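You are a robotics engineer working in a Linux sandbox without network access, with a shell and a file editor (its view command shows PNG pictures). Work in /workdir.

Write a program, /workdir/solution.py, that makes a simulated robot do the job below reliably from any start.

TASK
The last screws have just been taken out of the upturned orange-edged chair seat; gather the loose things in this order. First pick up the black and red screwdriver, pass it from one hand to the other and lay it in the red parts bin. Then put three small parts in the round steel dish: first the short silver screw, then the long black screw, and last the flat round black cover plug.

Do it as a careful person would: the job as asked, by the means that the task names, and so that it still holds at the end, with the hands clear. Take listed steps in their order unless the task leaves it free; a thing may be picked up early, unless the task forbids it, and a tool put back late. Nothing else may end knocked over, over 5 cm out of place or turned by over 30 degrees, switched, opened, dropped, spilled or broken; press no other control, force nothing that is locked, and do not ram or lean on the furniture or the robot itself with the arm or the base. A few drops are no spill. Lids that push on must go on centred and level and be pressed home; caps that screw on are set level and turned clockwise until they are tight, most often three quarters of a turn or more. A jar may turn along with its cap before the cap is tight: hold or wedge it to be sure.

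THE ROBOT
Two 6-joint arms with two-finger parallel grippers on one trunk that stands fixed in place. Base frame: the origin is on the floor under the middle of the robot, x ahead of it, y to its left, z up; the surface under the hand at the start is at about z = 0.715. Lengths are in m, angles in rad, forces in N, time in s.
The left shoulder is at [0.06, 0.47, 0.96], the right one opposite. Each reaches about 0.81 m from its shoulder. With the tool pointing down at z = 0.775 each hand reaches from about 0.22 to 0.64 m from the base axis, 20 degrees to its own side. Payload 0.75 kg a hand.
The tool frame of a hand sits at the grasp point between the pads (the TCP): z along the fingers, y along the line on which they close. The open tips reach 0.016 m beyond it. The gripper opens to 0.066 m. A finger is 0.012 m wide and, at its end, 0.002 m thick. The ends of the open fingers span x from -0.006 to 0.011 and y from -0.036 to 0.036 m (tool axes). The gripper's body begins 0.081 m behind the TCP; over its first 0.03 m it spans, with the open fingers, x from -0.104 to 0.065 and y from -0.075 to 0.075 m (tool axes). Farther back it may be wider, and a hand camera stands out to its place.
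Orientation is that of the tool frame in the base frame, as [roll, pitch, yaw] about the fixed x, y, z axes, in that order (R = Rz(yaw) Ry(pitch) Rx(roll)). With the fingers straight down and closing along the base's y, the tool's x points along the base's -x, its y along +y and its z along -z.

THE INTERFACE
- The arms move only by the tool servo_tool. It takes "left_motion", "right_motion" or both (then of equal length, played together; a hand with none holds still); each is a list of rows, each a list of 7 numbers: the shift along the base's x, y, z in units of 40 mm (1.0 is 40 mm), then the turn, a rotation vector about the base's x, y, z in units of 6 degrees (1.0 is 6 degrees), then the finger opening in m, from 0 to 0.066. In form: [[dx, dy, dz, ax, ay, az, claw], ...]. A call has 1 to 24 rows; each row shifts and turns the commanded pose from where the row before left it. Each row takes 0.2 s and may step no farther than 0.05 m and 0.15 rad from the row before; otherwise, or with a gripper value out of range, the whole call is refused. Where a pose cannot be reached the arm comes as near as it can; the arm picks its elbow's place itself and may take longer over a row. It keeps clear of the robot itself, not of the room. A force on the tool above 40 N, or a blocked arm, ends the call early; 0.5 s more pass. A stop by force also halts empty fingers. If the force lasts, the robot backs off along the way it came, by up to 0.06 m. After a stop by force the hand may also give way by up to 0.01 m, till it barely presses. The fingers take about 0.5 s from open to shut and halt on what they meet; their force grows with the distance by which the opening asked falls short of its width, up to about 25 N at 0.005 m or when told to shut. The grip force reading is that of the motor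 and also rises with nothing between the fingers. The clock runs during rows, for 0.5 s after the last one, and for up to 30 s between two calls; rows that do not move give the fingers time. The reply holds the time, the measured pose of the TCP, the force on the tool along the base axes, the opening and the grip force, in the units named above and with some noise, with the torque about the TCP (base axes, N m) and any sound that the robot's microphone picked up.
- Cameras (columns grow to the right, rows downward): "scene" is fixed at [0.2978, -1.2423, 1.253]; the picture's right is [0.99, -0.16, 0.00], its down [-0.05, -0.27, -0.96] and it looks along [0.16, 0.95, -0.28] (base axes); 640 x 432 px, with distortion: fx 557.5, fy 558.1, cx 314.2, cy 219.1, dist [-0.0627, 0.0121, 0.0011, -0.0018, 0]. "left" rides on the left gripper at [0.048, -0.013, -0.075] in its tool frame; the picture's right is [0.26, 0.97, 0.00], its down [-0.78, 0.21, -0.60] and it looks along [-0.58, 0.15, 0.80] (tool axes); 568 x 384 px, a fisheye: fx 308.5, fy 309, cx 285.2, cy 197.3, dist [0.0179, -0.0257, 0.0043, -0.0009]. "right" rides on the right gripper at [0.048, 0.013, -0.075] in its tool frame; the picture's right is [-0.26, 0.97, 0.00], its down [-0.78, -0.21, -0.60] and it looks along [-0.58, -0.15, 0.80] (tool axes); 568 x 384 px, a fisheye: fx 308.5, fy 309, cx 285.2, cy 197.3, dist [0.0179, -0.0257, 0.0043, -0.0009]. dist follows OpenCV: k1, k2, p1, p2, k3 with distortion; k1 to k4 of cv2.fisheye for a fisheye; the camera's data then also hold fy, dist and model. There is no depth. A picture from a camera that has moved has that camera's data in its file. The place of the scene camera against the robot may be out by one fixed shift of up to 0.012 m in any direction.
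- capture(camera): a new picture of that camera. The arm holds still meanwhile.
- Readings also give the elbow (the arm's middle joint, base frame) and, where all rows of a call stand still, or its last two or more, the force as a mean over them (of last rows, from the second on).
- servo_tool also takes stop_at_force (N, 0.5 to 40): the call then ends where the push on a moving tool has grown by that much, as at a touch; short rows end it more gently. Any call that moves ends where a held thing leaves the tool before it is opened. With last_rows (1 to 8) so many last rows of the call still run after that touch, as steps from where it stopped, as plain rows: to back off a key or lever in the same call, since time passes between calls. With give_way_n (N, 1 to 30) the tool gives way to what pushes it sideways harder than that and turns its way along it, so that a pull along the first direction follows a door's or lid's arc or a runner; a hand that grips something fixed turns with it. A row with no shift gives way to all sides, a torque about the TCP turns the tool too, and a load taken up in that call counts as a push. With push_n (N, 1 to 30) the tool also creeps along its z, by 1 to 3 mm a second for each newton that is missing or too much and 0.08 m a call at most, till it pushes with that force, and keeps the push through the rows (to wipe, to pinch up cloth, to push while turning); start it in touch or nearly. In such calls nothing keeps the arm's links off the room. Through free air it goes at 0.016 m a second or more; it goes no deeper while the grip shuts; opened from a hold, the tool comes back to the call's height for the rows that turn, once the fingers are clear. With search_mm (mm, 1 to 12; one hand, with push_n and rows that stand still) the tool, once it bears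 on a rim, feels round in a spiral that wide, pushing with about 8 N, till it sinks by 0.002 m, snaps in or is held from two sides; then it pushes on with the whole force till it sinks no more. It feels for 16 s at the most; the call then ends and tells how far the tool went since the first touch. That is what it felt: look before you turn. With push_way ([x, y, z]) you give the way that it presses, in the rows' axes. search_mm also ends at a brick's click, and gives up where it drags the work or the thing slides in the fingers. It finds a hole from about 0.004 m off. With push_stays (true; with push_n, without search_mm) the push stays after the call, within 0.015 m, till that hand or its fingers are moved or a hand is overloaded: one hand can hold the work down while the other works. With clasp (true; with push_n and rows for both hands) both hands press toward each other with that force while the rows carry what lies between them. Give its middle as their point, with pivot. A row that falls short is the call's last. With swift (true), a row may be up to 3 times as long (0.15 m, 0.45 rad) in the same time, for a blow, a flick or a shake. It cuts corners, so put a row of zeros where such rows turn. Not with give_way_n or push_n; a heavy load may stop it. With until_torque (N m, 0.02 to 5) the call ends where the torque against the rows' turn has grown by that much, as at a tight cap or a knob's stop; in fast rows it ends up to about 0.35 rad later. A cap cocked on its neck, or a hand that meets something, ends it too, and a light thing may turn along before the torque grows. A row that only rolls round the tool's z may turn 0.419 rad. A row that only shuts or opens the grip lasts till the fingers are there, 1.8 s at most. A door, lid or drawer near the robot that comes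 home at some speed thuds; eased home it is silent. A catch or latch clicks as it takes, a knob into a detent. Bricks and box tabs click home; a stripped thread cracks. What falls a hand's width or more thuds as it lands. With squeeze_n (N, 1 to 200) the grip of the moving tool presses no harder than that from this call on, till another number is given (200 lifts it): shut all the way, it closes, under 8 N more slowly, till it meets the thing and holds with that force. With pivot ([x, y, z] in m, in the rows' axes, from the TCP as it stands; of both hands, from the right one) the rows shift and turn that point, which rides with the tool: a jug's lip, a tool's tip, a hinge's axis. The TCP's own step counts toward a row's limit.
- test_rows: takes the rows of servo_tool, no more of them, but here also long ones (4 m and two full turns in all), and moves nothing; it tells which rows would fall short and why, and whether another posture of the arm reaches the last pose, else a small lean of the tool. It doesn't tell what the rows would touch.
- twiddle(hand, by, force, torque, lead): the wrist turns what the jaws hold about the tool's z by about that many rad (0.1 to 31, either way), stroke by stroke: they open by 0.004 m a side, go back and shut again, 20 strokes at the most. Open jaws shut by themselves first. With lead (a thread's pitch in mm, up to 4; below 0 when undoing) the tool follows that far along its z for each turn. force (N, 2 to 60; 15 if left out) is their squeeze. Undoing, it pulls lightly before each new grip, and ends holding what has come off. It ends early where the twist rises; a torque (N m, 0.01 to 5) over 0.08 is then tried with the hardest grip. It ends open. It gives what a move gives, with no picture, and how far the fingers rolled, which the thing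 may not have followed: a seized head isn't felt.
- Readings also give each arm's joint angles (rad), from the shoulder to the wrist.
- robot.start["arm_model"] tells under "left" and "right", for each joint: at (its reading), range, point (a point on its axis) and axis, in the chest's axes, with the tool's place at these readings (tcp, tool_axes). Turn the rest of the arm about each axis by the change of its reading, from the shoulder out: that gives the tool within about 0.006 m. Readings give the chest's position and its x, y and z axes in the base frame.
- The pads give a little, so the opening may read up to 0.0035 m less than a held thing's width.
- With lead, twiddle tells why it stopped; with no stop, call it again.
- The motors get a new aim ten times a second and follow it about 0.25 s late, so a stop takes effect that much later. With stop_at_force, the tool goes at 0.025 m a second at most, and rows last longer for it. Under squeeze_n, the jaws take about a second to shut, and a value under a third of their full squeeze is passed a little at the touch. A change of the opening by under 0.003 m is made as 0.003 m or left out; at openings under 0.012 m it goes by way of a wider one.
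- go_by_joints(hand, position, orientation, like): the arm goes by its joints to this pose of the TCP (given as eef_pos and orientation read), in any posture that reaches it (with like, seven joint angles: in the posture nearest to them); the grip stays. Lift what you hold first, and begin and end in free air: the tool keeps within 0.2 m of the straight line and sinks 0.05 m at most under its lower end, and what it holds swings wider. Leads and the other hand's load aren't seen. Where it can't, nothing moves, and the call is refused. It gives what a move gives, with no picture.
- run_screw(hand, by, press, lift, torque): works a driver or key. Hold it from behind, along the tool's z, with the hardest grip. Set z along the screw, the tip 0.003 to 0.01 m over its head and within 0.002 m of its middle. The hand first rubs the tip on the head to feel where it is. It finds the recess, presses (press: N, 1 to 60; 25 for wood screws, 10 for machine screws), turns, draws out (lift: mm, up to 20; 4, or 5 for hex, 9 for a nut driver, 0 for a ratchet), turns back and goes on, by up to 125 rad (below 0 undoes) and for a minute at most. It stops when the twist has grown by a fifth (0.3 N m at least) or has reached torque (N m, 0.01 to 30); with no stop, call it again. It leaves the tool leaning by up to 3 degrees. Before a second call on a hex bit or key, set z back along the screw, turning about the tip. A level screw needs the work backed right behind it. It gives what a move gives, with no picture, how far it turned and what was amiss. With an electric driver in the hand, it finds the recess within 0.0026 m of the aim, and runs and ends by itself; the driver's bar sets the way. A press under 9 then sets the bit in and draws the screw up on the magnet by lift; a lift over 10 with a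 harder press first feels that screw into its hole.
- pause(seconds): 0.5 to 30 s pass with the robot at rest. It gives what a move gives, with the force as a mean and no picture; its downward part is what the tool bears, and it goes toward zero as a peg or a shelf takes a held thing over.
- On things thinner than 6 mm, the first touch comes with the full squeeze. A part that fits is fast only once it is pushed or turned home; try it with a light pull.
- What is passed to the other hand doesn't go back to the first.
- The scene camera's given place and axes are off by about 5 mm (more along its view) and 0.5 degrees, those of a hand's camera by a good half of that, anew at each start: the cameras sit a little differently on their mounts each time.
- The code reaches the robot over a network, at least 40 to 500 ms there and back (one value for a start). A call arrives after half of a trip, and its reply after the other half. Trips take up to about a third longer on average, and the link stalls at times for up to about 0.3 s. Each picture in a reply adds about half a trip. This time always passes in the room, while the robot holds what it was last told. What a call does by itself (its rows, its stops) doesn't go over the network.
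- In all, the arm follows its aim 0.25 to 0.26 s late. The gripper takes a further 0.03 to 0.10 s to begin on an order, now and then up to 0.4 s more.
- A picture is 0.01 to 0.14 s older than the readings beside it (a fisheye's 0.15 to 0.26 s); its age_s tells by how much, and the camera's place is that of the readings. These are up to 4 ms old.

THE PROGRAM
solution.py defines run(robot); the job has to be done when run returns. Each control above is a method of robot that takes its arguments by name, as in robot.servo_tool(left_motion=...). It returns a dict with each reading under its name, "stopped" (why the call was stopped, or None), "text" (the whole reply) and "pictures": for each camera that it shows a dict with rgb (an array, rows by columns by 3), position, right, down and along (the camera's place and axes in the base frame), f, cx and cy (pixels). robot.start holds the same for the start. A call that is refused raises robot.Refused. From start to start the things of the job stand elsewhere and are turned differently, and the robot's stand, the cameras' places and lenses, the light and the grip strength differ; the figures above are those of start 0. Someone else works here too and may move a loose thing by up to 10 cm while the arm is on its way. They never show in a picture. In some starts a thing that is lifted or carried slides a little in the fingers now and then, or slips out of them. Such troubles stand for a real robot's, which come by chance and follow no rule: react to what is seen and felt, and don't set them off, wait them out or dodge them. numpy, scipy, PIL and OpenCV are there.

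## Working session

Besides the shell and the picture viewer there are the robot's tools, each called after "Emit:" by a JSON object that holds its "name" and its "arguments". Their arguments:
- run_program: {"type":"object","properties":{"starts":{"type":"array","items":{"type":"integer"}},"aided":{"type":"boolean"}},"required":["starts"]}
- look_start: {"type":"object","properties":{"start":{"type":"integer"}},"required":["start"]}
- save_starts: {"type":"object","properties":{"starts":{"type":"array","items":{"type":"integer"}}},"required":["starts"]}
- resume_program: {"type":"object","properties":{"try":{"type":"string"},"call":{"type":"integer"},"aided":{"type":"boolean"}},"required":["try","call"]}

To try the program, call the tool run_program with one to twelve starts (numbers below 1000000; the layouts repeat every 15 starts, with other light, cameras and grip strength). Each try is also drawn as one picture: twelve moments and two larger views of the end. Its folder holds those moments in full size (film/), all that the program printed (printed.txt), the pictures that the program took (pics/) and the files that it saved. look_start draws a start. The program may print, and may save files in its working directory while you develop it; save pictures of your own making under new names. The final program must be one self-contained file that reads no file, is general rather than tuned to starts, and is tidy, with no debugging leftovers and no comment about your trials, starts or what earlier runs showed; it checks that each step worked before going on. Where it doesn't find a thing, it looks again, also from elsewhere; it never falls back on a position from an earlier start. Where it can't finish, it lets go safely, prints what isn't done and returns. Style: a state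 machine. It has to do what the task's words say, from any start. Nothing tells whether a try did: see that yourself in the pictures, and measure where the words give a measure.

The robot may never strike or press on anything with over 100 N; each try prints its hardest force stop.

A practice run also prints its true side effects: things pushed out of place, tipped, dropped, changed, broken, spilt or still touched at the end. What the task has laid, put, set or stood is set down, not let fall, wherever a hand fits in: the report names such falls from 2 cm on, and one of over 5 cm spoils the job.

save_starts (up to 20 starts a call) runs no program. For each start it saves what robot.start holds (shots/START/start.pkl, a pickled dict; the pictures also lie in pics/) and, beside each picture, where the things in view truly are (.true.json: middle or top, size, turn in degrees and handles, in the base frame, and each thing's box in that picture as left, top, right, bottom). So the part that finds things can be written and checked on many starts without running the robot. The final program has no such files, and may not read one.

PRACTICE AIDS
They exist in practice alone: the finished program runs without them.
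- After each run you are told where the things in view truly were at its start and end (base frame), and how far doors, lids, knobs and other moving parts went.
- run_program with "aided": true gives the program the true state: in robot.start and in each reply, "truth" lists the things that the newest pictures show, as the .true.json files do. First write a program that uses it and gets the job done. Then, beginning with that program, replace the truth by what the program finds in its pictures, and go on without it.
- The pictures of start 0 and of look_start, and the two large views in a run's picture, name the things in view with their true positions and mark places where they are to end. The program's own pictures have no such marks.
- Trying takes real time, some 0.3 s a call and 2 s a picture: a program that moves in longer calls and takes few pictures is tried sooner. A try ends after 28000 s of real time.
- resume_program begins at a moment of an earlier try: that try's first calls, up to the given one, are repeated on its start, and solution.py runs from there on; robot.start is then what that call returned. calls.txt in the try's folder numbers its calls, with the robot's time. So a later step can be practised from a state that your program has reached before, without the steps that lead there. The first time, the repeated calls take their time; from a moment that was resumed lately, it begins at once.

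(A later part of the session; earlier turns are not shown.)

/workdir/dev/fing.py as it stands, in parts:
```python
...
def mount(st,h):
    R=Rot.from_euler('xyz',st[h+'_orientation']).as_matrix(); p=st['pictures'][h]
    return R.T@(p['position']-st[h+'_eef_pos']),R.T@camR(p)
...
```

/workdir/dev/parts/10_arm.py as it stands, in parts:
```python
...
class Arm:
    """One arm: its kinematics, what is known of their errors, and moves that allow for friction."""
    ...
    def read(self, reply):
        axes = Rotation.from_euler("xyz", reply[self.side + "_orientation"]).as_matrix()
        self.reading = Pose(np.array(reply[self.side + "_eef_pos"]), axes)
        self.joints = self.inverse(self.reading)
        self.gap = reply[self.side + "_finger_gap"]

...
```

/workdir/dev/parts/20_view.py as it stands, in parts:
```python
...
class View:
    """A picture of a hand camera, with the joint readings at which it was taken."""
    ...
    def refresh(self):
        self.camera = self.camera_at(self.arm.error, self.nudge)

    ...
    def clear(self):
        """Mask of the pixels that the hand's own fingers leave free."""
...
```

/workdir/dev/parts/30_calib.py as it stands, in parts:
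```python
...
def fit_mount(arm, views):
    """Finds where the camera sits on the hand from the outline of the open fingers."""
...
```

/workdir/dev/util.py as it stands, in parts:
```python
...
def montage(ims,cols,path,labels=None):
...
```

```bash
cd /workdir && ls -la . dev dev/parts runs && cat dev/parts/00_head.py dev/parts/10_arm.py
```

```text
.:
total 56
drwxr-xr-x  7 agent agent  4096 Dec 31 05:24 .
drwxr-xr-x 22 root  root   4096 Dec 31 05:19 ..
drwxr-xr-x  3 agent agent  4096 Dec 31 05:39 dev
drwxr-xr-x  2 agent agent  4096 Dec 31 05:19 pics
drwxr-xr-x 13 agent agent  4096 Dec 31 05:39 runs
drwxr-xr-x 22 agent agent  4096 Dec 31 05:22 shots
-rw-r--r--  1 agent agent 26230 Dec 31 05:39 solution.py
drwxr-xr-x  3 agent agent  4096 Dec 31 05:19 start0

dev:
total 99816
drwxr-xr-x 3 agent agent     4096 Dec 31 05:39 .
drwxr-xr-x 7 agent agent     4096 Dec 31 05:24 ..
-rw-r--r-- 1 agent agent     5707 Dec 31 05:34 ba0.py
-rw-r--r-- 1 agent agent     2566 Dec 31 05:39 collect.py
-rw-r--r-- 1 agent agent     1254 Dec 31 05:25 e1.py
-rw-r--r-- 1 agent agent     1157 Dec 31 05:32 e2.py
-rw-r--r-- 1 agent agent     2011 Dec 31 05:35 e3.py
-rw-r--r-- 1 agent agent     1411 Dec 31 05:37 e4.py
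-rw-r--r-- 1 agent agent     3008 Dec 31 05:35 fing.py
-rw-r--r-- 1 agent agent     1785 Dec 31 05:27 kin.py
-rw-r--r-- 1 agent agent  3135971 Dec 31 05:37 m.png
-rw-r--r-- 1 agent agent  2544992 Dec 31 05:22 m_left0.png
-rw-r--r-- 1 agent agent  2524644 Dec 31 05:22 m_left1.png
-rw-r--r-- 1 agent agent  2566967 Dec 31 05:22 m_right0.png
-rw-r--r-- 1 agent agent  2465735 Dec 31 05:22 m_right1.png
-rw-r--r-- 1 agent agent  3284541 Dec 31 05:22 m_scene0.png
-rw-r--r-- 1 agent agent  3449174 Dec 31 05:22 m_scene1.png
drwxr-xr-x 2 agent agent     4096 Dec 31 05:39 parts
-rw-r--r-- 1 agent agent 41207924 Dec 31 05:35 true_005_start14.pkl
-rw-r--r-- 1 agent agent 39347798 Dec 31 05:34 true_005_start9.pkl
-rw-r--r-- 1 agent agent      860 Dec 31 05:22 truth.py
-rw-r--r-- 1 agent agent     1628 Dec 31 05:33 util.py
-rw-r--r-- 1 agent agent  1609536 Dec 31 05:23 z.png

dev/parts:
total 36
drwxr-xr-x 2 agent agent 4096 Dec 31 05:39 .
drwxr-xr-x 3 agent agent 4096 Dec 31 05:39 ..
-rw-r--r-- 1 agent agent 2632 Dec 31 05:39 00_head.py
-rw-r--r-- 1 agent agent 7945 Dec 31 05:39 10_arm.py
-rw-r--r-- 1 agent agent 5239 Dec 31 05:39 20_view.py
-rw-r--r-- 1 agent agent 7848 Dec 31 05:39 30_calib.py

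runs:
total 52
drwxr-xr-x 13 agent agent 4096 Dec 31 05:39 .
drwxr-xr-x  7 agent agent 4096 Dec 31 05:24 ..
drwxr-xr-x  4 agent agent 4096 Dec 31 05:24 002_start0
drwxr-xr-x  3 agent agent 4096 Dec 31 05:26 003_start1
drwxr-xr-x  3 agent agent 4096 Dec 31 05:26 004_start7
drwxr-xr-x  4 agent agent 4096 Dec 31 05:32 005_start14
drwxr-xr-x  4 agent agent 4096 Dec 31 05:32 005_start9
drwxr-xr-x  4 agent agent 4096 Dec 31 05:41 006_start1
drwxr-xr-x  4 agent agent 4096 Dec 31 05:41 006_start12
drwxr-xr-x  4 agent agent 4096 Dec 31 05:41 006_start3
drwxr-xr-x  4 agent agent 4096 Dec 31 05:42 006_start5
drwxr-xr-x  4 agent agent 4096 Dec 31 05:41 006_start6
drwxr-xr-x  4 agent agent 4096 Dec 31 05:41 006_start9
"""Clears the upturned chair seat.

The screwdriver goes from the left hand to the right one and into the red bin; then the short
screw, the long screw and the cover plug go into the steel dish. Everything is found with the
hand cameras, which are calibrated on the way against the fingers and against each other.
Lengths are in m, angles in rad, places in the base frame.
"""
import itertools
from collections import Counter, namedtuple

import cv2
import numpy as np
from scipy.ndimage import map_coordinates
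from scipy.optimize import least_squares, minimize
from scipy.spatial.transform import Rotation

TABLE_Z = 0.715
SEAT_Z = TABLE_Z + 0.080
OPEN = 0.066
FINGERTIP = np.array([0.003, 0.0, 0.0157])
UP = np.array([0.0, 0.0, 1.0])


class Trouble(Exception):
    """A step did not work out."""


# ---------------------------------------------------------------- geometry

def rot_x(angle):
    c, s = np.cos(angle), np.sin(angle)
    return np.array([[1, 0, 0], [0, c, -s], [0, s, c]])


def rot_y(angle):
    c, s = np.cos(angle), np.sin(angle)
    return np.array([[c, 0, s], [0, 1, 0], [-s, 0, c]])


def rot_z(angle):
    c, s = np.cos(angle), np.sin(angle)
    return np.array([[c, -s, 0], [s, c, 0], [0, 0, 1]])


def turn(vector):
    return cv2.Rodrigues(np.asarray(vector, float))[0]


def length(vectors):
    return np.linalg.norm(vectors, axis=-1)


def unit(vectors):
    return vectors / length(vectors)[..., None]


def bearing(vector):
    return np.arctan2(vector[1], vector[0])


def wrap(angle):
    return (angle + np.pi) % (2 * np.pi) - np.pi


def at_height(xy, z):
    xy = np.asarray(xy, float)[..., :2]
    return np.concatenate([xy, np.full(xy.shape[:-1] + (1,), z)], axis=-1)


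def downward(heading, lean):
    """Tool axes with the fingers closing level and leaning from straight down toward heading."""
    return rot_z(heading) @ rot_y(np.pi - lean)


class Pose(namedtuple("Pose", "p R")):
    """A frame: its origin and its axes as columns."""

    @classmethod
    def holding(cls, local, place, axes):
        """The frame with these axes that has its point `local` at `place`."""
        return cls(place - axes @ local, axes)

    def out(self, local):
        return self.p + local @ self.R.T

    def into(self, points):
        return (points - self.p) @ self.R

    def then(self, inner):
        return Pose(self.out(inner.p), self.R @ inner.R)

    def inverse(self):
        return Pose(-self.p @ self.R, self.R.T)

    def shifted(self, shift):
        return Pose(self.p + shift, self.R)

    def nudged(self, step):
        return Pose(self.p + step[:3], turn(step[3:]) @ self.R)


# ---------------------------------------------------------------- arms

def stated_pose(picture):
    axes = np.array([picture["right"], picture["down"], picture["along"]]).T
    return Pose(np.array(picture["position"]), Rotation.from_matrix(axes).as_matrix())


class Arm:
    """One arm: its kinematics, what is known of their errors, and moves that allow for friction."""

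    # Joint zeros (6), place of the shoulder (3), scale of the links (1), turn of the camera (3).
    ERROR_SPREAD = np.r_[0.008, 0.008, 0.01, 0.04, 0.04, 0.05, [0.0025] * 3, 0.006, [0.004] * 3]
    STRAIGHTEST_ELBOW = 0.5

    def __init__(self, robot, side):
        self.robot, self.side = robot, side
        model = robot.start["arm_model"][side]
        _, shoulder, _, elbow, _, wrist, _ = np.array(model["point"])
        self.mirror = np.sign(model["axis"][0][2])
        self.shoulder = shoulder + robot.start["chest position"]
        self.upper, self.fore = length(elbow - shoulder), length(wrist - elbow)
        self.hand = length(model["tcp"] - wrist)
        self.crook = np.arccos((elbow - shoulder)[2] / self.upper) - model["at"][1]
        self.lowest, self.highest = (np.delete(model["range"], 2, axis=0) + [0.1, -0.1]).T
        self.lowest[2], self.lowest[4] = self.STRAIGHTEST_ELBOW, 0.2
        self.error = np.zeros(len(self.ERROR_SPREAD))
        self.read(robot.start)
        self.stated_mount = self.reading.inverse().then(stated_pose(robot.start["pictures"][side]))
        self.mount = self.stated_mount
        self.command, self.opening = self.reading, OPEN
        self.lag, self.bias = np.zeros(6), np.zeros(6)

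    def read(self, reply):
        axes = Rotation.from_euler("xyz", reply[self.side + "_orientation"]).as_matrix()
        self.reading = Pose(np.array(reply[self.side + "_eef_pos"]), axes)
        self.joints = self.inverse(self.reading)
        self.gap = reply[self.side + "_finger_gap"]

    def elbow_and_wrist(self, q, scale=1.0):
        waist = rot_z(self.mirror * q[0])
        elbow = self.shoulder + scale * self.upper * waist @ rot_y(q[1] + self.crook)[:, 2]
        return elbow, elbow + scale * self.fore * waist @ rot_y(q[1] + q[2])[:, 2]

    def forward(self, q, scale=1.0):
        axes = (rot_z(self.mirror * q[0]) @ rot_y(q[1] + q[2]) @ rot_z(self.mirror * q[3])
                @ rot_y(q[4]) @ rot_z(self.mirror * q[5]))
        return Pose(self.elbow_and_wrist(q, scale)[1] + self.hand * axes[:, 2], axes)

    def inverse(self, pose, scale=1.0):
        wrist = (pose.p - self.hand * pose.R[:, 2] - self.shoulder) / scale
        cosine = (wrist @ wrist - self.upper ** 2 - self.fore ** 2) / (2 * self.upper * self.fore)
        bend = np.arccos(np.clip(cosine, -1, 1))
        pitch = (np.arctan2(length(wrist[:2]), wrist[2])
                 - np.arctan2(self.fore * np.sin(bend), self.upper + self.fore * np.cos(bend)))
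        rest = (rot_z(bearing(wrist)) @ rot_y(pitch + bend)).T @ pose.R
        return np.array([self.mirror * bearing(wrist), pitch - self.crook, bend + self.crook,
                         self.mirror * bearing(rest[:, 2]), np.arccos(np.clip(rest[2, 2], -1, 1)),
                         self.mirror * np.arctan2(rest[2, 1], -rest[2, 0])])

    def true_pose(self, joints, error=None):
        """Where the tool really is at these joint readings."""
        error = self.error if error is None else error
        return self.forward(joints + error[:6], 1 + error[9]).shifted(error[6:9])

    def joints_for(self, pose):
        return self.inverse(pose.shifted(-self.error[6:9]), 1 + self.error[9]) - self.error[:6]

    def room(self, pose):
        """How far the nearest joint is from its end at this pose; below zero it is out of reach."""
        q = self.joints_for(pose)
        return min((q - self.lowest).min(), (self.highest - q).min())

    @property
    def pose(self):
        return self.true_pose(self.joints)

    def bearing_to(self, place):
        return bearing(place[:2] - self.shoulder[:2])

    def lag_after(self, lag, step, q):
        """How far friction leaves each joint from its command after a step toward q."""
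        reach = length((self.elbow_and_wrist(q)[1] + self.forward(q).p)[:2] / 2 - self.shoulder[:2])
        ahead = np.array([-0.0015, 0.0, -0.004, 0.0, -0.002, 0.0])
        back = np.array([0.0015, max(0.085 * reach - 0.014, 0.0), 0.004, 0.0, 0.002, 0.0])
        return np.where(np.abs(step) < 0.0008, lag, np.where(step > 0, ahead, back))

    def follow(self, path, opening=None):
        """Runs through these joint readings, one to a row."""
        if opening is not None:
            self.opening = opening
        commands, before = [], self.joints
        for q in path:
            self.lag, before = self.lag_after(self.lag, q - before, q), q
            aim = self.inverse(self.forward(q - self.lag).nudged(-self.bias))
            commands.append(self.forward(np.clip(aim, self.lowest - [0.08, 0.08, 0.2, 0.08, 0.15, 0.08],
                                                 self.highest + 0.08)))
        self.send([(pose, self.opening) for pose in commands + commands[-1:] * 2])

    def send(self, steps):
        """Plays commanded poses and openings; raises Trouble if the robot ends a call early."""
        for first in range(0, len(steps), 24):
            rows = []
            for pose, opening in steps[first:first + 24]:
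                shift = pose.p - self.command.p
                twist = Rotation.from_matrix(pose.R @ self.command.R.T).as_rotvec()
                step = np.r_[shift, twist] / max(1, length(shift) / 0.049, length(twist) / 0.148)
                rows.append([*(step[:3] / 0.04), *(np.degrees(step[3:]) / 6), float(opening)])
                self.command = self.command.nudged(step)
            reply = self.robot.servo_tool(**{self.side + "_motion": rows})
            self.read(reply)
            if reply["stopped"] or length(self.reading.p - self.command.p) > 0.06:
                self.command, self.lag, self.bias = self.reading, np.zeros(6), np.zeros(6)
                raise Trouble(f"the {self.side} arm stopped short ({reply['stopped']})")

    def learn_bias(self):
        """Notes how the arm, at rest in free air, stands off its command."""
        unlagged = self.forward(self.joints - self.lag)
        self.bias = np.r_[unlagged.p - self.command.p,
                          Rotation.from_matrix(unlagged.R @ self.command.R.T).as_rotvec()]

    def swing_path(self, start, end):
        a, b = self.forward(start), self.forward(end)
        count = max(length(b.p - a.p) / 0.025, np.abs(end - start).max() / 0.09,
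                    Rotation.from_matrix(b.R @ a.R.T).magnitude() / 0.1)
        return list(np.linspace(start, end, int(np.ceil(count)) + 1)[1:])

    def line(self, pose, opening=None, step=0.012, free=True):
        """Moves straight to a pose; free is False where the move may end in a touch."""
        start = self.pose
        way = np.r_[pose.p - start.p, Rotation.from_matrix(pose.R @ start.R.T).as_rotvec()]
        count = int(max(length(way[:3]) / step, length(way[3:]) / 0.08)) + 1
        self.follow([self.joints_for(start.nudged(way * (k + 1) / count)) for k in range(count)], opening)
        if free:
            self.learn_bias()

    def settle(self, pose, within=0.0015, opening=None, step=0.012):
        """Moves straight to a pose and corrects until the readings agree with it."""
        for _ in range(4):
            self.line(pose, opening, step)
            if length(self.pose.p - pose.p) < within:
                return

    def set_fingers(self, opening, step=0.02):
        """Opens or shuts the fingers, by at most `step` a row, with the arm at rest."""
        count = int(abs(opening - self.gap) / step) + 1
        openings = list(np.linspace(min(max(self.gap, 0.0), OPEN), opening, count + 1)[1:])
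        self.opening = opening
        self.send([(self.command, value) for value in openings + [opening] * 3])
```

```bash
cd /workdir && cat dev/parts/20_view.py dev/parts/30_calib.py dev/collect.py dev/util.py dev/truth.py
```

```text
# ---------------------------------------------------------------- pictures

def finger_points(points, side, gap):
    """Points of a finger (x, depth from the plane of its tip, z) in the tool frame."""
    return (np.asarray(points) + [0, gap / 2, 0]) * [1, side, 1]


class Sheet(namedtuple("Sheet", "rgb seen corner pitch z")):
    """A picture redrawn on a level plane, with columns along x and rows along y."""

    def place(self, pixels):
        return at_height(self.corner + np.asarray(pixels) * self.pitch, self.z)

    def pixel(self, places):
        return (np.asarray(places)[..., :2] - self.corner) / self.pitch

    def inside(self, outline):
        mask = np.zeros(self.seen.shape, np.uint8)
        return cv2.fillPoly(mask, [np.round(self.pixel(outline)).astype(np.int32)], 1) > 0


class View:
    """A picture of a hand camera, with the joint readings at which it was taken."""

    FINGER_SECTIONS = [(0.0157, -0.002, 0.008, 0.0, 0.0025), (-0.007, -0.0103, 0.0126, 0.002, 0.012),
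                       (-0.03, -0.0186, 0.0172, 0.0045, 0.022), (-0.042, -0.023, 0.02, 0.0057, 0.03),
                       (-0.05, -0.026, 0.03, 0.006, 0.04), (-0.058, -0.029, 0.034, 0.006, 0.04),
                       (-0.068, -0.028, 0.031, 0.006, 0.045), (-0.09, -0.02, 0.02, 0.006, 0.045)]

    def __init__(self, arm, picture):
        self.arm, self.gap, self.rgb = arm, arm.gap, picture["rgb"]
        self.focal = np.array([picture["f"], picture["fy"]])
        self.middle = np.array([picture["cx"], picture["cy"]])
        self.bulge = np.r_[np.asarray(picture["dist"])[3::-1], 1.0]
        self.joints = arm.inverse(stated_pose(picture).then(arm.stated_mount.inverse()))
        self.nudge = np.zeros(6)
        self.features = {}
        self.refresh()

    def camera_at(self, error, nudge):
        mount = self.arm.mount.nudged(np.r_[0, 0, 0, error[10:]])
        return self.arm.true_pose(self.joints, error).nudged(nudge).then(mount)

    def refresh(self):
        self.camera = self.camera_at(self.arm.error, self.nudge)

    def lens(self, local):
        off_axis = length(local[..., :2]) + 1e-12
        angle = np.minimum(np.arctan2(off_axis, local[..., 2]), 1.6)
        radius = angle * np.polyval(self.bulge, angle ** 2)
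        return self.middle + self.focal * local[..., :2] * (radius / off_axis)[..., None]

    def project(self, points):
        return self.lens(self.camera.into(points))

    def rays(self, pixels):
        flat = (pixels - self.middle) / self.focal
        radius = angle = length(flat)[..., None] + 1e-12
        for _ in range(8):
            angle = radius / np.polyval(self.bulge, angle ** 2)
        return np.concatenate([flat / radius * np.sin(angle), np.cos(angle)], axis=-1) @ self.camera.R.T

    def slide_to(self, points, z):
        """Slides points along their lines of sight to the height z."""
        sight = points - self.camera.p
        return self.camera.p + sight * ((z - self.camera.p[2]) / sight[..., 2:])

    def paint_hull(self, mask, local, value):
        hull = cv2.convexHull(np.round(self.lens(local)).astype(np.int32))
        cv2.fillConvexPoly(mask, hull, value)

    def clear(self):
        """Mask of the pixels that the hand's own fingers leave free."""
        mask = np.ones(self.rgb.shape[:2], np.uint8)
        rings = np.array([[(x, y, z) for x in (x0, x1) for y in np.linspace(y0, y1, 4)]
                          for z, x0, x1, y0, y1 in self.FINGER_SECTIONS])
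        for side, k in itertools.product((-1, 1), range(len(rings) - 1)):
            piece = finger_points(rings[k:k + 2].reshape(-1, 3), side, self.gap)
            self.paint_hull(mask, self.arm.mount.into(piece), 0)
        return cv2.erode(mask, np.ones((7, 7)), borderValue=0)

    def sheet(self, middle, half, pitch, z, coarsest=0.003):
        """The square round `middle` as it would look from above if it all lay at the height z."""
        corner = np.asarray(middle[:2]) - half
        steps = np.arange(int(2 * half / pitch) + 1, dtype=np.float32) * pitch
        local = self.camera.into(at_height(corner + np.dstack(np.meshgrid(steps, steps)), z))
        pixels = self.lens(local).astype(np.float32)
        grain = (local ** 2).sum(-1) / max(self.camera.p[2] - z, 1e-3) / self.focal[0]
        seen = (cv2.remap(self.clear(), pixels, None, cv2.INTER_NEAREST) > 0) & (grain < coarsest)
        smooth = cv2.GaussianBlur(self.rgb, (0, 0), max(0.4 * pitch / grain.min(), 0.3))
        rgb = cv2.remap(smooth, pixels, None, cv2.INTER_CUBIC, borderMode=cv2.BORDER_REPLICATE)
        return Sheet(rgb, seen, corner, pitch, z)


def sample(image, pixels):
    return map_coordinates(image, [pixels[..., 1], pixels[..., 0]], order=1, mode="nearest")


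def disc(radius):
    size = 2 * int(round(radius)) + 1
    return cv2.getStructuringElement(cv2.MORPH_ELLIPSE, (size, size))


def morph(mask, operation, radius):
    return cv2.morphologyEx(mask.astype(np.uint8), operation, disc(radius)) > 0


def tints(rgb, blur=1.0):
    """Log brightness, log of red over green and log of green over blue."""
    logs = np.log(cv2.GaussianBlur(rgb.astype(np.float32), (0, 0), blur) + 6)
    return logs.mean(-1), logs[..., 0] - logs[..., 1], logs[..., 1] - logs[..., 2]


# ---------------------------------------------------------------- calibration

FINGER_EDGES = [((0.0170, 0.0219, -0.030), (0.0078, 0.0023, 0.0157), 14),
                ((0.0078, 0.0, 0.0157), (-0.0020, 0.0, 0.0157), 8),
                ((-0.0020, 0.0, 0.0157), (-0.0221, 0.0056, -0.040), 14)]


def fit_mount(arm, views):
    """Finds where the camera sits on the hand from the outline of the open fingers."""
    image = cv2.GaussianBlur(np.mean([view.rgb.max(-1) for view in views], axis=0), (0, 0), 0.8)
    points, ahead = [], []
    for side, (start, end, count) in itertools.product((-1, 1), FINGER_EDGES):
        start, end = finger_points([start, end], side, OPEN)
        points.append(start + (end - start) * np.linspace(0.12, 0.88, count)[:, None])
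        ahead.append(points[-1] - 0.01 * side * (end - start))
    points, ahead = np.vstack(points), np.vstack(ahead)

    def outline(step):
        mount = arm.stated_mount.nudged(step)
        pixels = views[0].lens(mount.into(points))
        return pixels, unit(views[0].lens(mount.into(ahead)) - pixels)[:, ::-1] * [1, -1]

    def contrast(step):
        pixels, outward = outline(step)
        ratio = (sample(image, pixels + 4 * outward) + 8) / (sample(image, pixels - 4 * outward) + 8)
        return np.clip(np.log(ratio), -0.6, 0.6).sum()

    shifts = np.arange(-0.009, 0.0091, 0.0015)
    step = max((np.r_[shift, 0, 0, 0] for shift in itertools.product(shifts, repeat=3)), key=contrast)
    for reach in (6, 3):
        pixels, outward = outline(step)
        across = pixels + np.arange(-reach, reach + 0.1, 0.25)[:, None, None] * outward
        rise = sample(image, across + outward) - sample(image, across - outward)
        edge = across[rise.argmax(0), np.arange(len(pixels))]
        step = least_squares(
            lambda s: np.r_[((outline(s)[0] - edge) * outward).sum(1), s[:3] / 0.02, s[3:] / 0.01],
            step, loss="cauchy", x_scale=0.003).x
    arm.mount = arm.stated_mount.nudged(step)


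class Calibration:
    """Learns the errors of both arms from marks on the seat and the table that several views share."""

    NUDGE_SPREAD = np.r_[[0.0006] * 3, [0.0025] * 3]
    RAY_SPREAD = 0.003

    def __init__(self, arms):
        self.arms, self.views = arms, []
        self.pairs, self.rays, self.heights = np.zeros((0, 2), int), np.zeros((0, 2, 3)), np.zeros(0)
        self.sift = cv2.SIFT_create(nfeatures=900, contrastThreshold=0.005)

    def describe(self, view, seat):
        """Picks out marks, kept as lines of sight in the camera's axes."""
        middle = view.camera.p + 0.8 * (view.camera.p[2] - TABLE_Z) * view.camera.R[:, 2]
        for z in (SEAT_Z, TABLE_Z):
            sheet = view.sheet(middle, 0.28, 0.0008, z, coarsest=0.0022)
            mask = morph(sheet.seen & seat.surface(view, sheet), cv2.MORPH_ERODE, 5)
            marks, looks = self.sift.detectAndCompute(cv2.cvtColor(sheet.rgb, cv2.COLOR_RGB2GRAY),
                                                      mask.astype(np.uint8))
            if len(marks) >= 10:
                view.features[z] = unit(view.camera.into(sheet.place([m.pt for m in marks]))), looks

    def match(self, i, j, slack):
        views = self.views[i], self.views[j]
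        for z in views[0].features.keys() & views[1].features.keys():
            (rays_a, looks_a), (rays_b, looks_b) = (view.features[z] for view in views)
            rays = np.array([(rays_a[best.queryIdx], rays_b[best.trainIdx])
                             for best, second in cv2.BFMatcher().knnMatch(looks_a, looks_b, k=2)
                             if best.distance < 0.82 * second.distance]).reshape(-1, 2, 3)
            rays = rays[np.unique(rays[:, 1].round(3), axis=0, return_index=True)[1]]
            a, b = (view.slide_to(view.camera.out(rays[:, k]), z)[:, :2] for k, view in enumerate(views))
            near = length(a - b) < slack
            if near.sum() < 8:
                continue
            fit, agree = cv2.findHomography(a[near], b[near], cv2.RANSAC, 0.001)
            if fit is None or agree.sum() < 8:
                continue
            rays = rays[near][agree.ravel() > 0]
            rays = rays[::len(rays) // 30 + 1]
            self.rays = np.concatenate([self.rays, rays])
            self.pairs = np.concatenate([self.pairs, [(i, j)] * len(rays)])
            self.heights = np.concatenate([self.heights, [z] * len(rays)])

    def begin(self, views, seat):
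        """Starts afresh from a set of views."""
        self.__init__(self.arms)
        self.views = list(views)
        for view in views:
            self.describe(view, seat)
        for i, j in itertools.combinations(range(len(views)), 2):
            self.match(i, j, 0.09)
        self.solve((30, 30, 10, 5, 2, 1, 1, 1))

    def add(self, view, seat):
        """Ties a new view to the ones taken nearest to it."""
        self.describe(view, seat)
        nearest = np.argsort([length(other.camera.p - view.camera.p) for other in self.views])
        self.views.append(view)
        for other in [*nearest[:4], *nearest[4:16:3]]:
            self.match(other, len(self.views) - 1, 0.015)
        self.solve((5, 2, 1, 1))

    def misses(self, first, second):
        """By how much each mark, carried from one of its views to the other, misses there."""
        misses = []
        for a, b, k in ((first, second, 0), (second, first, 1)):
            sight = np.einsum("nij,nj->ni", a.R, self.rays[:, k])
            marks = a.p + sight * ((self.heights - a.p[:, 2]) / sight[:, 2])[:, None]
            misses.append(unit(np.einsum("nji,nj->ni", b.R, marks - b.p)) - self.rays[:, 1 - k])
        return np.hstack(misses) / self.RAY_SPREAD

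    def solve(self, tolerances):
        """One robust Gauss-Newton step for each tolerance."""
        size = len(Arm.ERROR_SPREAD)
        spread = np.r_[np.tile(Arm.ERROR_SPREAD, 2), np.tile(self.NUDGE_SPREAD, len(self.views))]
        columns = np.array([np.r_[size * self.arms.index(view.arm) + np.arange(size),
                                  2 * size + 6 * k + np.arange(6)] for k, view in enumerate(self.views)])
        probes = np.vstack([np.zeros(size + 6), 1e-5 * np.eye(size + 6)])
        for tolerance in tolerances:
            values = np.concatenate([arm.error for arm in self.arms] + [view.nudge for view in self.views])
            cameras = [[view.camera_at(*np.split(values[own] + probe, [size]))
                        for view, own in zip(self.views, columns)] for probe in probes]
            places, axes = (np.array([[pose[k] for pose in row] for row in cameras]) for k in (0, 1))
            first, second = ([Pose(p[index], R[index]) for p, R in zip(places, axes)]
                             for index in self.pairs.T)
            misses = self.misses(first[0], second[0])
            moved = ([self.misses(pose, second[0]) for pose in first[1:]]
                     + [self.misses(first[0], pose) for pose in second[1:]])
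            weights = 1 / np.sqrt(1 + (misses ** 2).sum(1, keepdims=True) / (2 * tolerance) ** 2)
            slopes = np.stack([(m - misses) * weights / 1e-5 for m in moved], axis=-1)
            normal, gradient = np.diag(spread ** -2.0), values / spread ** 2
            for pair in np.unique(self.pairs, axis=0):
                rows, own = (self.pairs == pair).all(1), columns[pair].ravel()
                block = slopes[rows].reshape(-1, len(own))
                np.add.at(normal, np.ix_(own, own), block.T @ block)
                np.add.at(gradient, own, block.T @ (misses * weights)[rows].ravel())
            values -= np.linalg.solve(normal, gradient)
            for k, arm in enumerate(self.arms):
                arm.error = values[size * k:size * (k + 1)]
            for view, own in zip(self.views, columns):
                view.nudge = values[own[size:]]
                view.refresh()

import pickle
def run(robot):
    np.set_printoptions(precision=1,suppress=True,linewidth=200)
    rng=np.random.default_rng(int(robot.start['right_eef_pos'][0]*1e4))
    L,R=Arm(robot,'left'),Arm(robot,'right'); log=[]; T={t['name']:t for t in robot.start['truth']}
    def go(a,pose,g=OPEN):
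        assert a.room(pose)>-0.01,(pose,a.joints_for(pose))
        a.follow(a.swing_path(a.joints,a.joints_for(pose)),g); a.learn_bias(); print(a.side,'go',(a.pose.p-pose.p)*1000,a.bias*1000)
    def look(a,tag):
        r=robot.capture(camera=a.side); T.update({t['name']:t for t in r['truth']}); log.append((tag,a.side,a.gap,r['pictures'][a.side],dict(T)))
    def P(a,x,y,z,dh,lean): return Pose(np.array([x,y,z]),downward(a.bearing_to(np.array([x,y]))+np.radians(dh),np.radians(lean)))
    def reach(a,p,dh=0,l0=0):
        for lean in range(l0,46,5):
            pose=P(a,*p,dh,lean)
            if a.room(pose)>0.03: return pose
    try:
        go(R,P(R,0.36,-0.42,1.02,0,-10)); look(R,'survey')
        for s in [(0.38,0.33,1.02,15,-12),(0.52,0.25,0.98,35,-5),(0.50,0.10,0.96,10,8),(0.36,0.08,0.96,55,0),(0.36,0.22,0.94,-25,10)]:
            go(L,P(L,*s)); look(L,'survey')
        go(L,P(L,0.34,0.42,1.0,0,0))
        for s in [(0.52,-0.33,1.0,-15,-10),(0.50,-0.14,0.98,15,3),(0.42,0.02,0.96,-20,20),(0.30,0.0,0.94,-35,0),(0.30,-0.18,0.96,15,-15)]:
            go(R,P(R,*s)); look(R,'survey')
        for a,names in ((R,['parts bin','parts dish','cover plug','washer','long screw','short screw']),(L,['long screw','short screw','cross-head screwdriver'])):
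            for n in names:
                if n not in T: continue
                c=np.array(T[n]['centre']); c[0]=max(c[0],0.27)
                if n=='parts bin': c[:2]-=0.1*unit(c[:2]-a.shoulder[:2]); c[2]=0.88
                if n=='cross-head screwdriver': c[0]+=0.02;c[2]+=0.015
                top=reach(a,at_height(c,max(0.9,c[2]+0.1)),rng.uniform(-20,20))
                if top is None: continue
                go(a,top); look(a,n)
                if n=='parts bin': continue
                for dz in ((0.07,0.045) if n!='parts dish' else (0.08,)):
                    p=Pose(c+dz*UP,top.R)
                    if a.room(p)<0: continue
                    for k in range(2): a.line(p,0.066 if dz>0.05 or 'driver' in n else 0.04); print('  line',(a.pose.p-p.p)*1000)
                    look(a,n)
                a.line(top); print('  up',(a.pose.p-top.p)*1000)
            go(a,P(a,0.34,a.shoulder[1]*0.9,1.0,0,0))
    finally:
        pickle.dump((robot.start,log),open('views.pkl','wb'))
import numpy as np, cv2, pickle
from PIL import Image
def montage(ims,cols,path,labels=None):
    h=max(i.shape[0] for i in ims); w=max(i.shape[1] for i in ims)
    rows=(len(ims)+cols-1)//cols
    M=np.zeros((rows*h,cols*w,3),np.uint8)
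    for k,i in enumerate(ims):
        if i.ndim==2: i=np.dstack([i]*3)
        i=np.ascontiguousarray(i).copy()
        if labels: cv2.putText(i,str(labels[k]),(3,14),0,0.45,(0,255,255),1)
        M[k//cols*h:k//cols*h+i.shape[0],k%cols*w:k%cols*w+i.shape[1]]=i
    Image.fromarray(M).save(path)
from scipy.spatial.transform import Rotation as Rot
def camR(p): 
    M=np.array([p['right'],p['down'],p['along']]).T
    u,s,v=np.linalg.svd(M); return u@v
def proj_c(p,X):
    X=np.atleast_2d(X); d=p['dist']
    if p['model']=='fisheye':
        r=np.hypot(X[:,0],X[:,1])+1e-12; t=np.arctan2(r,X[:,2]); td=t*(1+d[0]*t**2+d[1]*t**4+d[2]*t**6+d[3]*t**8)
        x=X[:,0]*td/r; y=X[:,1]*td/r
    else:
        a=X[:,0]/X[:,2]; b=X[:,1]/X[:,2]; r2=a*a+b*b; k=1+d[0]*r2+d[1]*r2**2+d[4]*r2**3
        x=a*k+2*d[2]*a*b+d[3]*(r2+2*a*a); y=b*k+d[2]*(r2+2*b*b)+2*d[3]*a*b
    return np.c_[p['f']*x+p['cx'],p['fy']*y+p['cy']]
def proj(p,X): return proj_c(p,(np.atleast_2d(X)-p['position'])@camR(p))
def rays_c(p,U):
    U=np.atleast_2d(U).astype(float); x=(U[:,0]-p['cx'])/p['f']; y=(U[:,1]-p['cy'])/p['fy']; d=p['dist']
    td=np.hypot(x,y)+1e-12; t=td.copy()
    for _ in range(12): t=td/(1+d[0]*t**2+d[1]*t**4+d[2]*t**6+d[3]*t**8)
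    return np.c_[x/td*np.sin(t),y/td*np.sin(t),np.cos(t)]
def on_plane(p,U,z):
    D=rays_c(p,U)@camR(p).T; return p['position']+D*((z-p['position'][2])/D[:,2])[:,None]
import json,glob,pickle
def truth(s):
    T={}
    for f in glob.glob(f'/workdir/shots/{s}/pics/*.true.json'):
        for t in json.load(open(f))['things']:
            T.setdefault(t['name'],t)
    return T
if __name__=='__main__':
    names=set()
    for s in range(20): names|=set(truth(s))
    print(names)
    for n in ['cross-head screwdriver','parts bin','parts dish','short screw','long screw','cover plug','washer']:
        print(n)
        for s in range(20):
            t=truth(s).get(n)
            print('  ',s,t and (t['centre'],t['size'],t['yaw'],t['tilt'],t['foot_top_z']))
    for s in range(20):
        d=pickle.load(open(f'shots/{s}/start.pkl','rb'))
        print(s,d['left_eef_pos'],d['left_orientation'],d['right_eef_pos'],d['right_orientation'],d['chest position'],d['pictures']['scene']['position'],d['pictures']['scene']['along'])
```

```bash
cd /workdir && cat > dev/load.py <<'EOF'
import sys,glob,pickle,types,time
sys.path.insert(0,'/workdir/dev')
from util import montage
import numpy as np, cv2
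np.set_printoptions(precision=4,suppress=True,linewidth=200)
def build(upto='99'):
    src=''.join(open(f).read() for f in sorted(glob.glob('/workdir/dev/parts/*.py')) if f.split('/')[-1][:2]<=upto)
    open('/workdir/dev/built.py','w').write(src)
    return src
build()
import built as S
class Fake:
    def __init__(s,start): s.start=start
def load(path):
    start,log=pickle.load(open(path,'rb'))
    rb=Fake(start); arms={k:S.Arm(rb,k) for k in ('left','right')}
    views=[]
    for tag,side,gap,pic,T in log:
        arms[side].gap=gap; v=S.View(arms[side],pic); v.tag=tag; v.T=T; views.append(v)
    return start,arms,views
EOF
cat > dev/t1.py <<'EOF'
from load import *
start,arms,views=load('/workdir/runs/006_start%s/views.pkl'%sys.argv[1])
for a in arms.values():
    t=time.time(); S.fit_mount(a,[v for v in views if v.arm is a and v.tag=='survey']); print(a.side,(a.mount.p-a.stated_mount.p)*1000,time.time()-t)
ims=[]
for v in views[:12]:
    v.refresh(); m=v.clear(); im=v.rgb.copy()
    cs,_=cv2.findContours(m,cv2.RETR_LIST,cv2.CHAIN_APPROX_NONE); cv2.drawContours(im,cs,-1,(0,255,0),1); ims.append(im)
montage(ims,3,'/workdir/dev/m.png',[f'{i} {v.tag} {v.arm.side}' for i,v in enumerate(views)])
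EOF
cd dev && python t1.py 1
```

```text
left [ 1.2858  0.5506 -1.3703] 0.27556800842285156
right [ 1.8456  3.7892 -5.6497] 0.2835204601287842
```

View /workdir/dev/m.png

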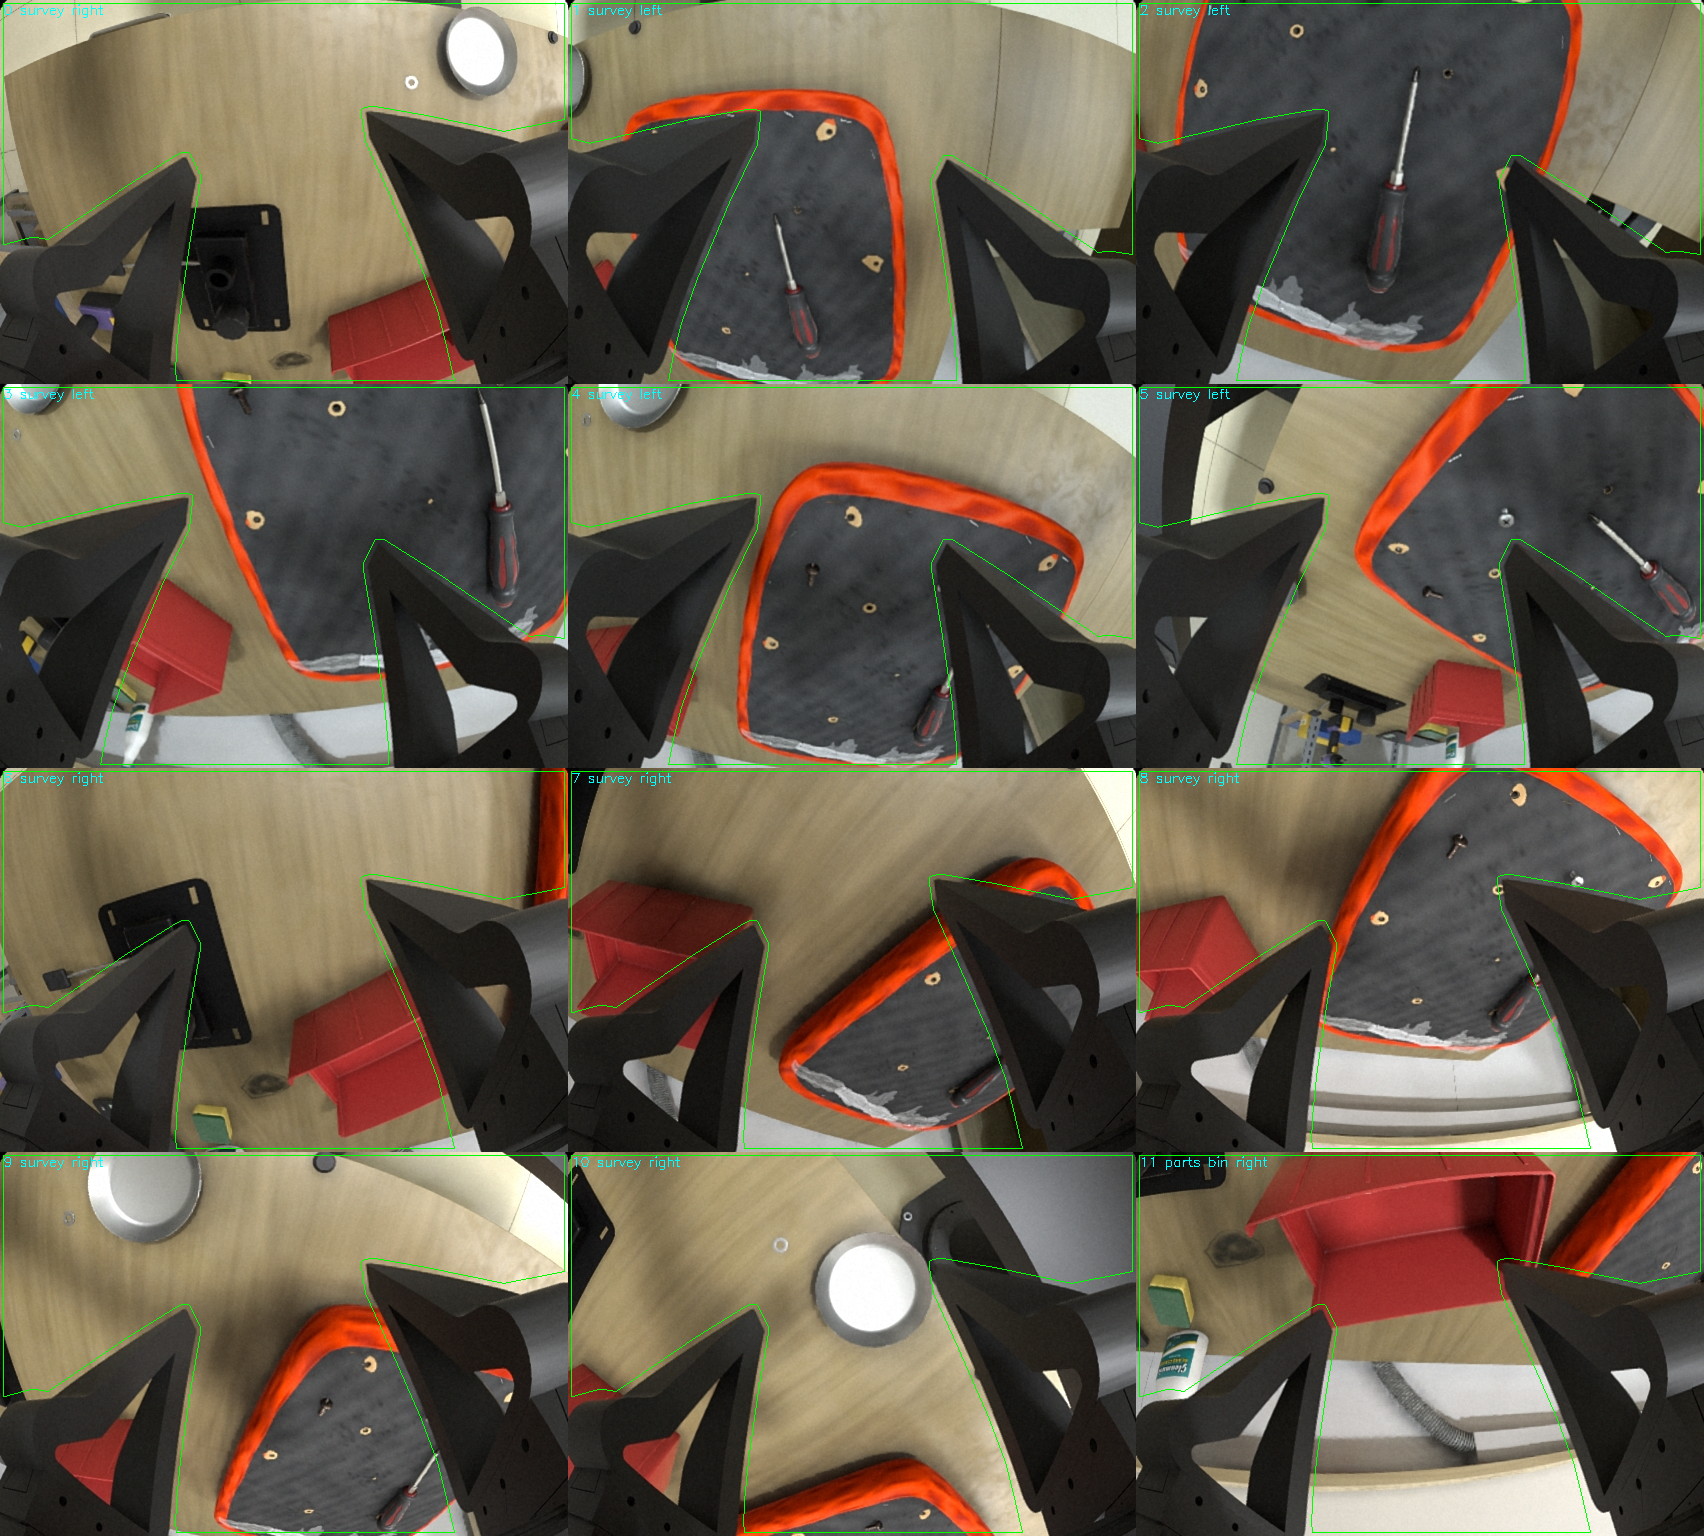

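```bash
cd /workdir/dev && cat > t2.py <<'EOF'
from load import *
ims=[]
for s in range(20):
    d=pickle.load(open(f'/workdir/shots/{s}/start.pkl','rb'))
    ims.append(cv2.resize(d['pictures']['scene']['rgb'],(480,324),interpolation=cv2.INTER_AREA))
montage(ims,4,'/workdir/dev/m.png',list(range(20)))
EOF
python t2.py
```

```text
(no output)
```

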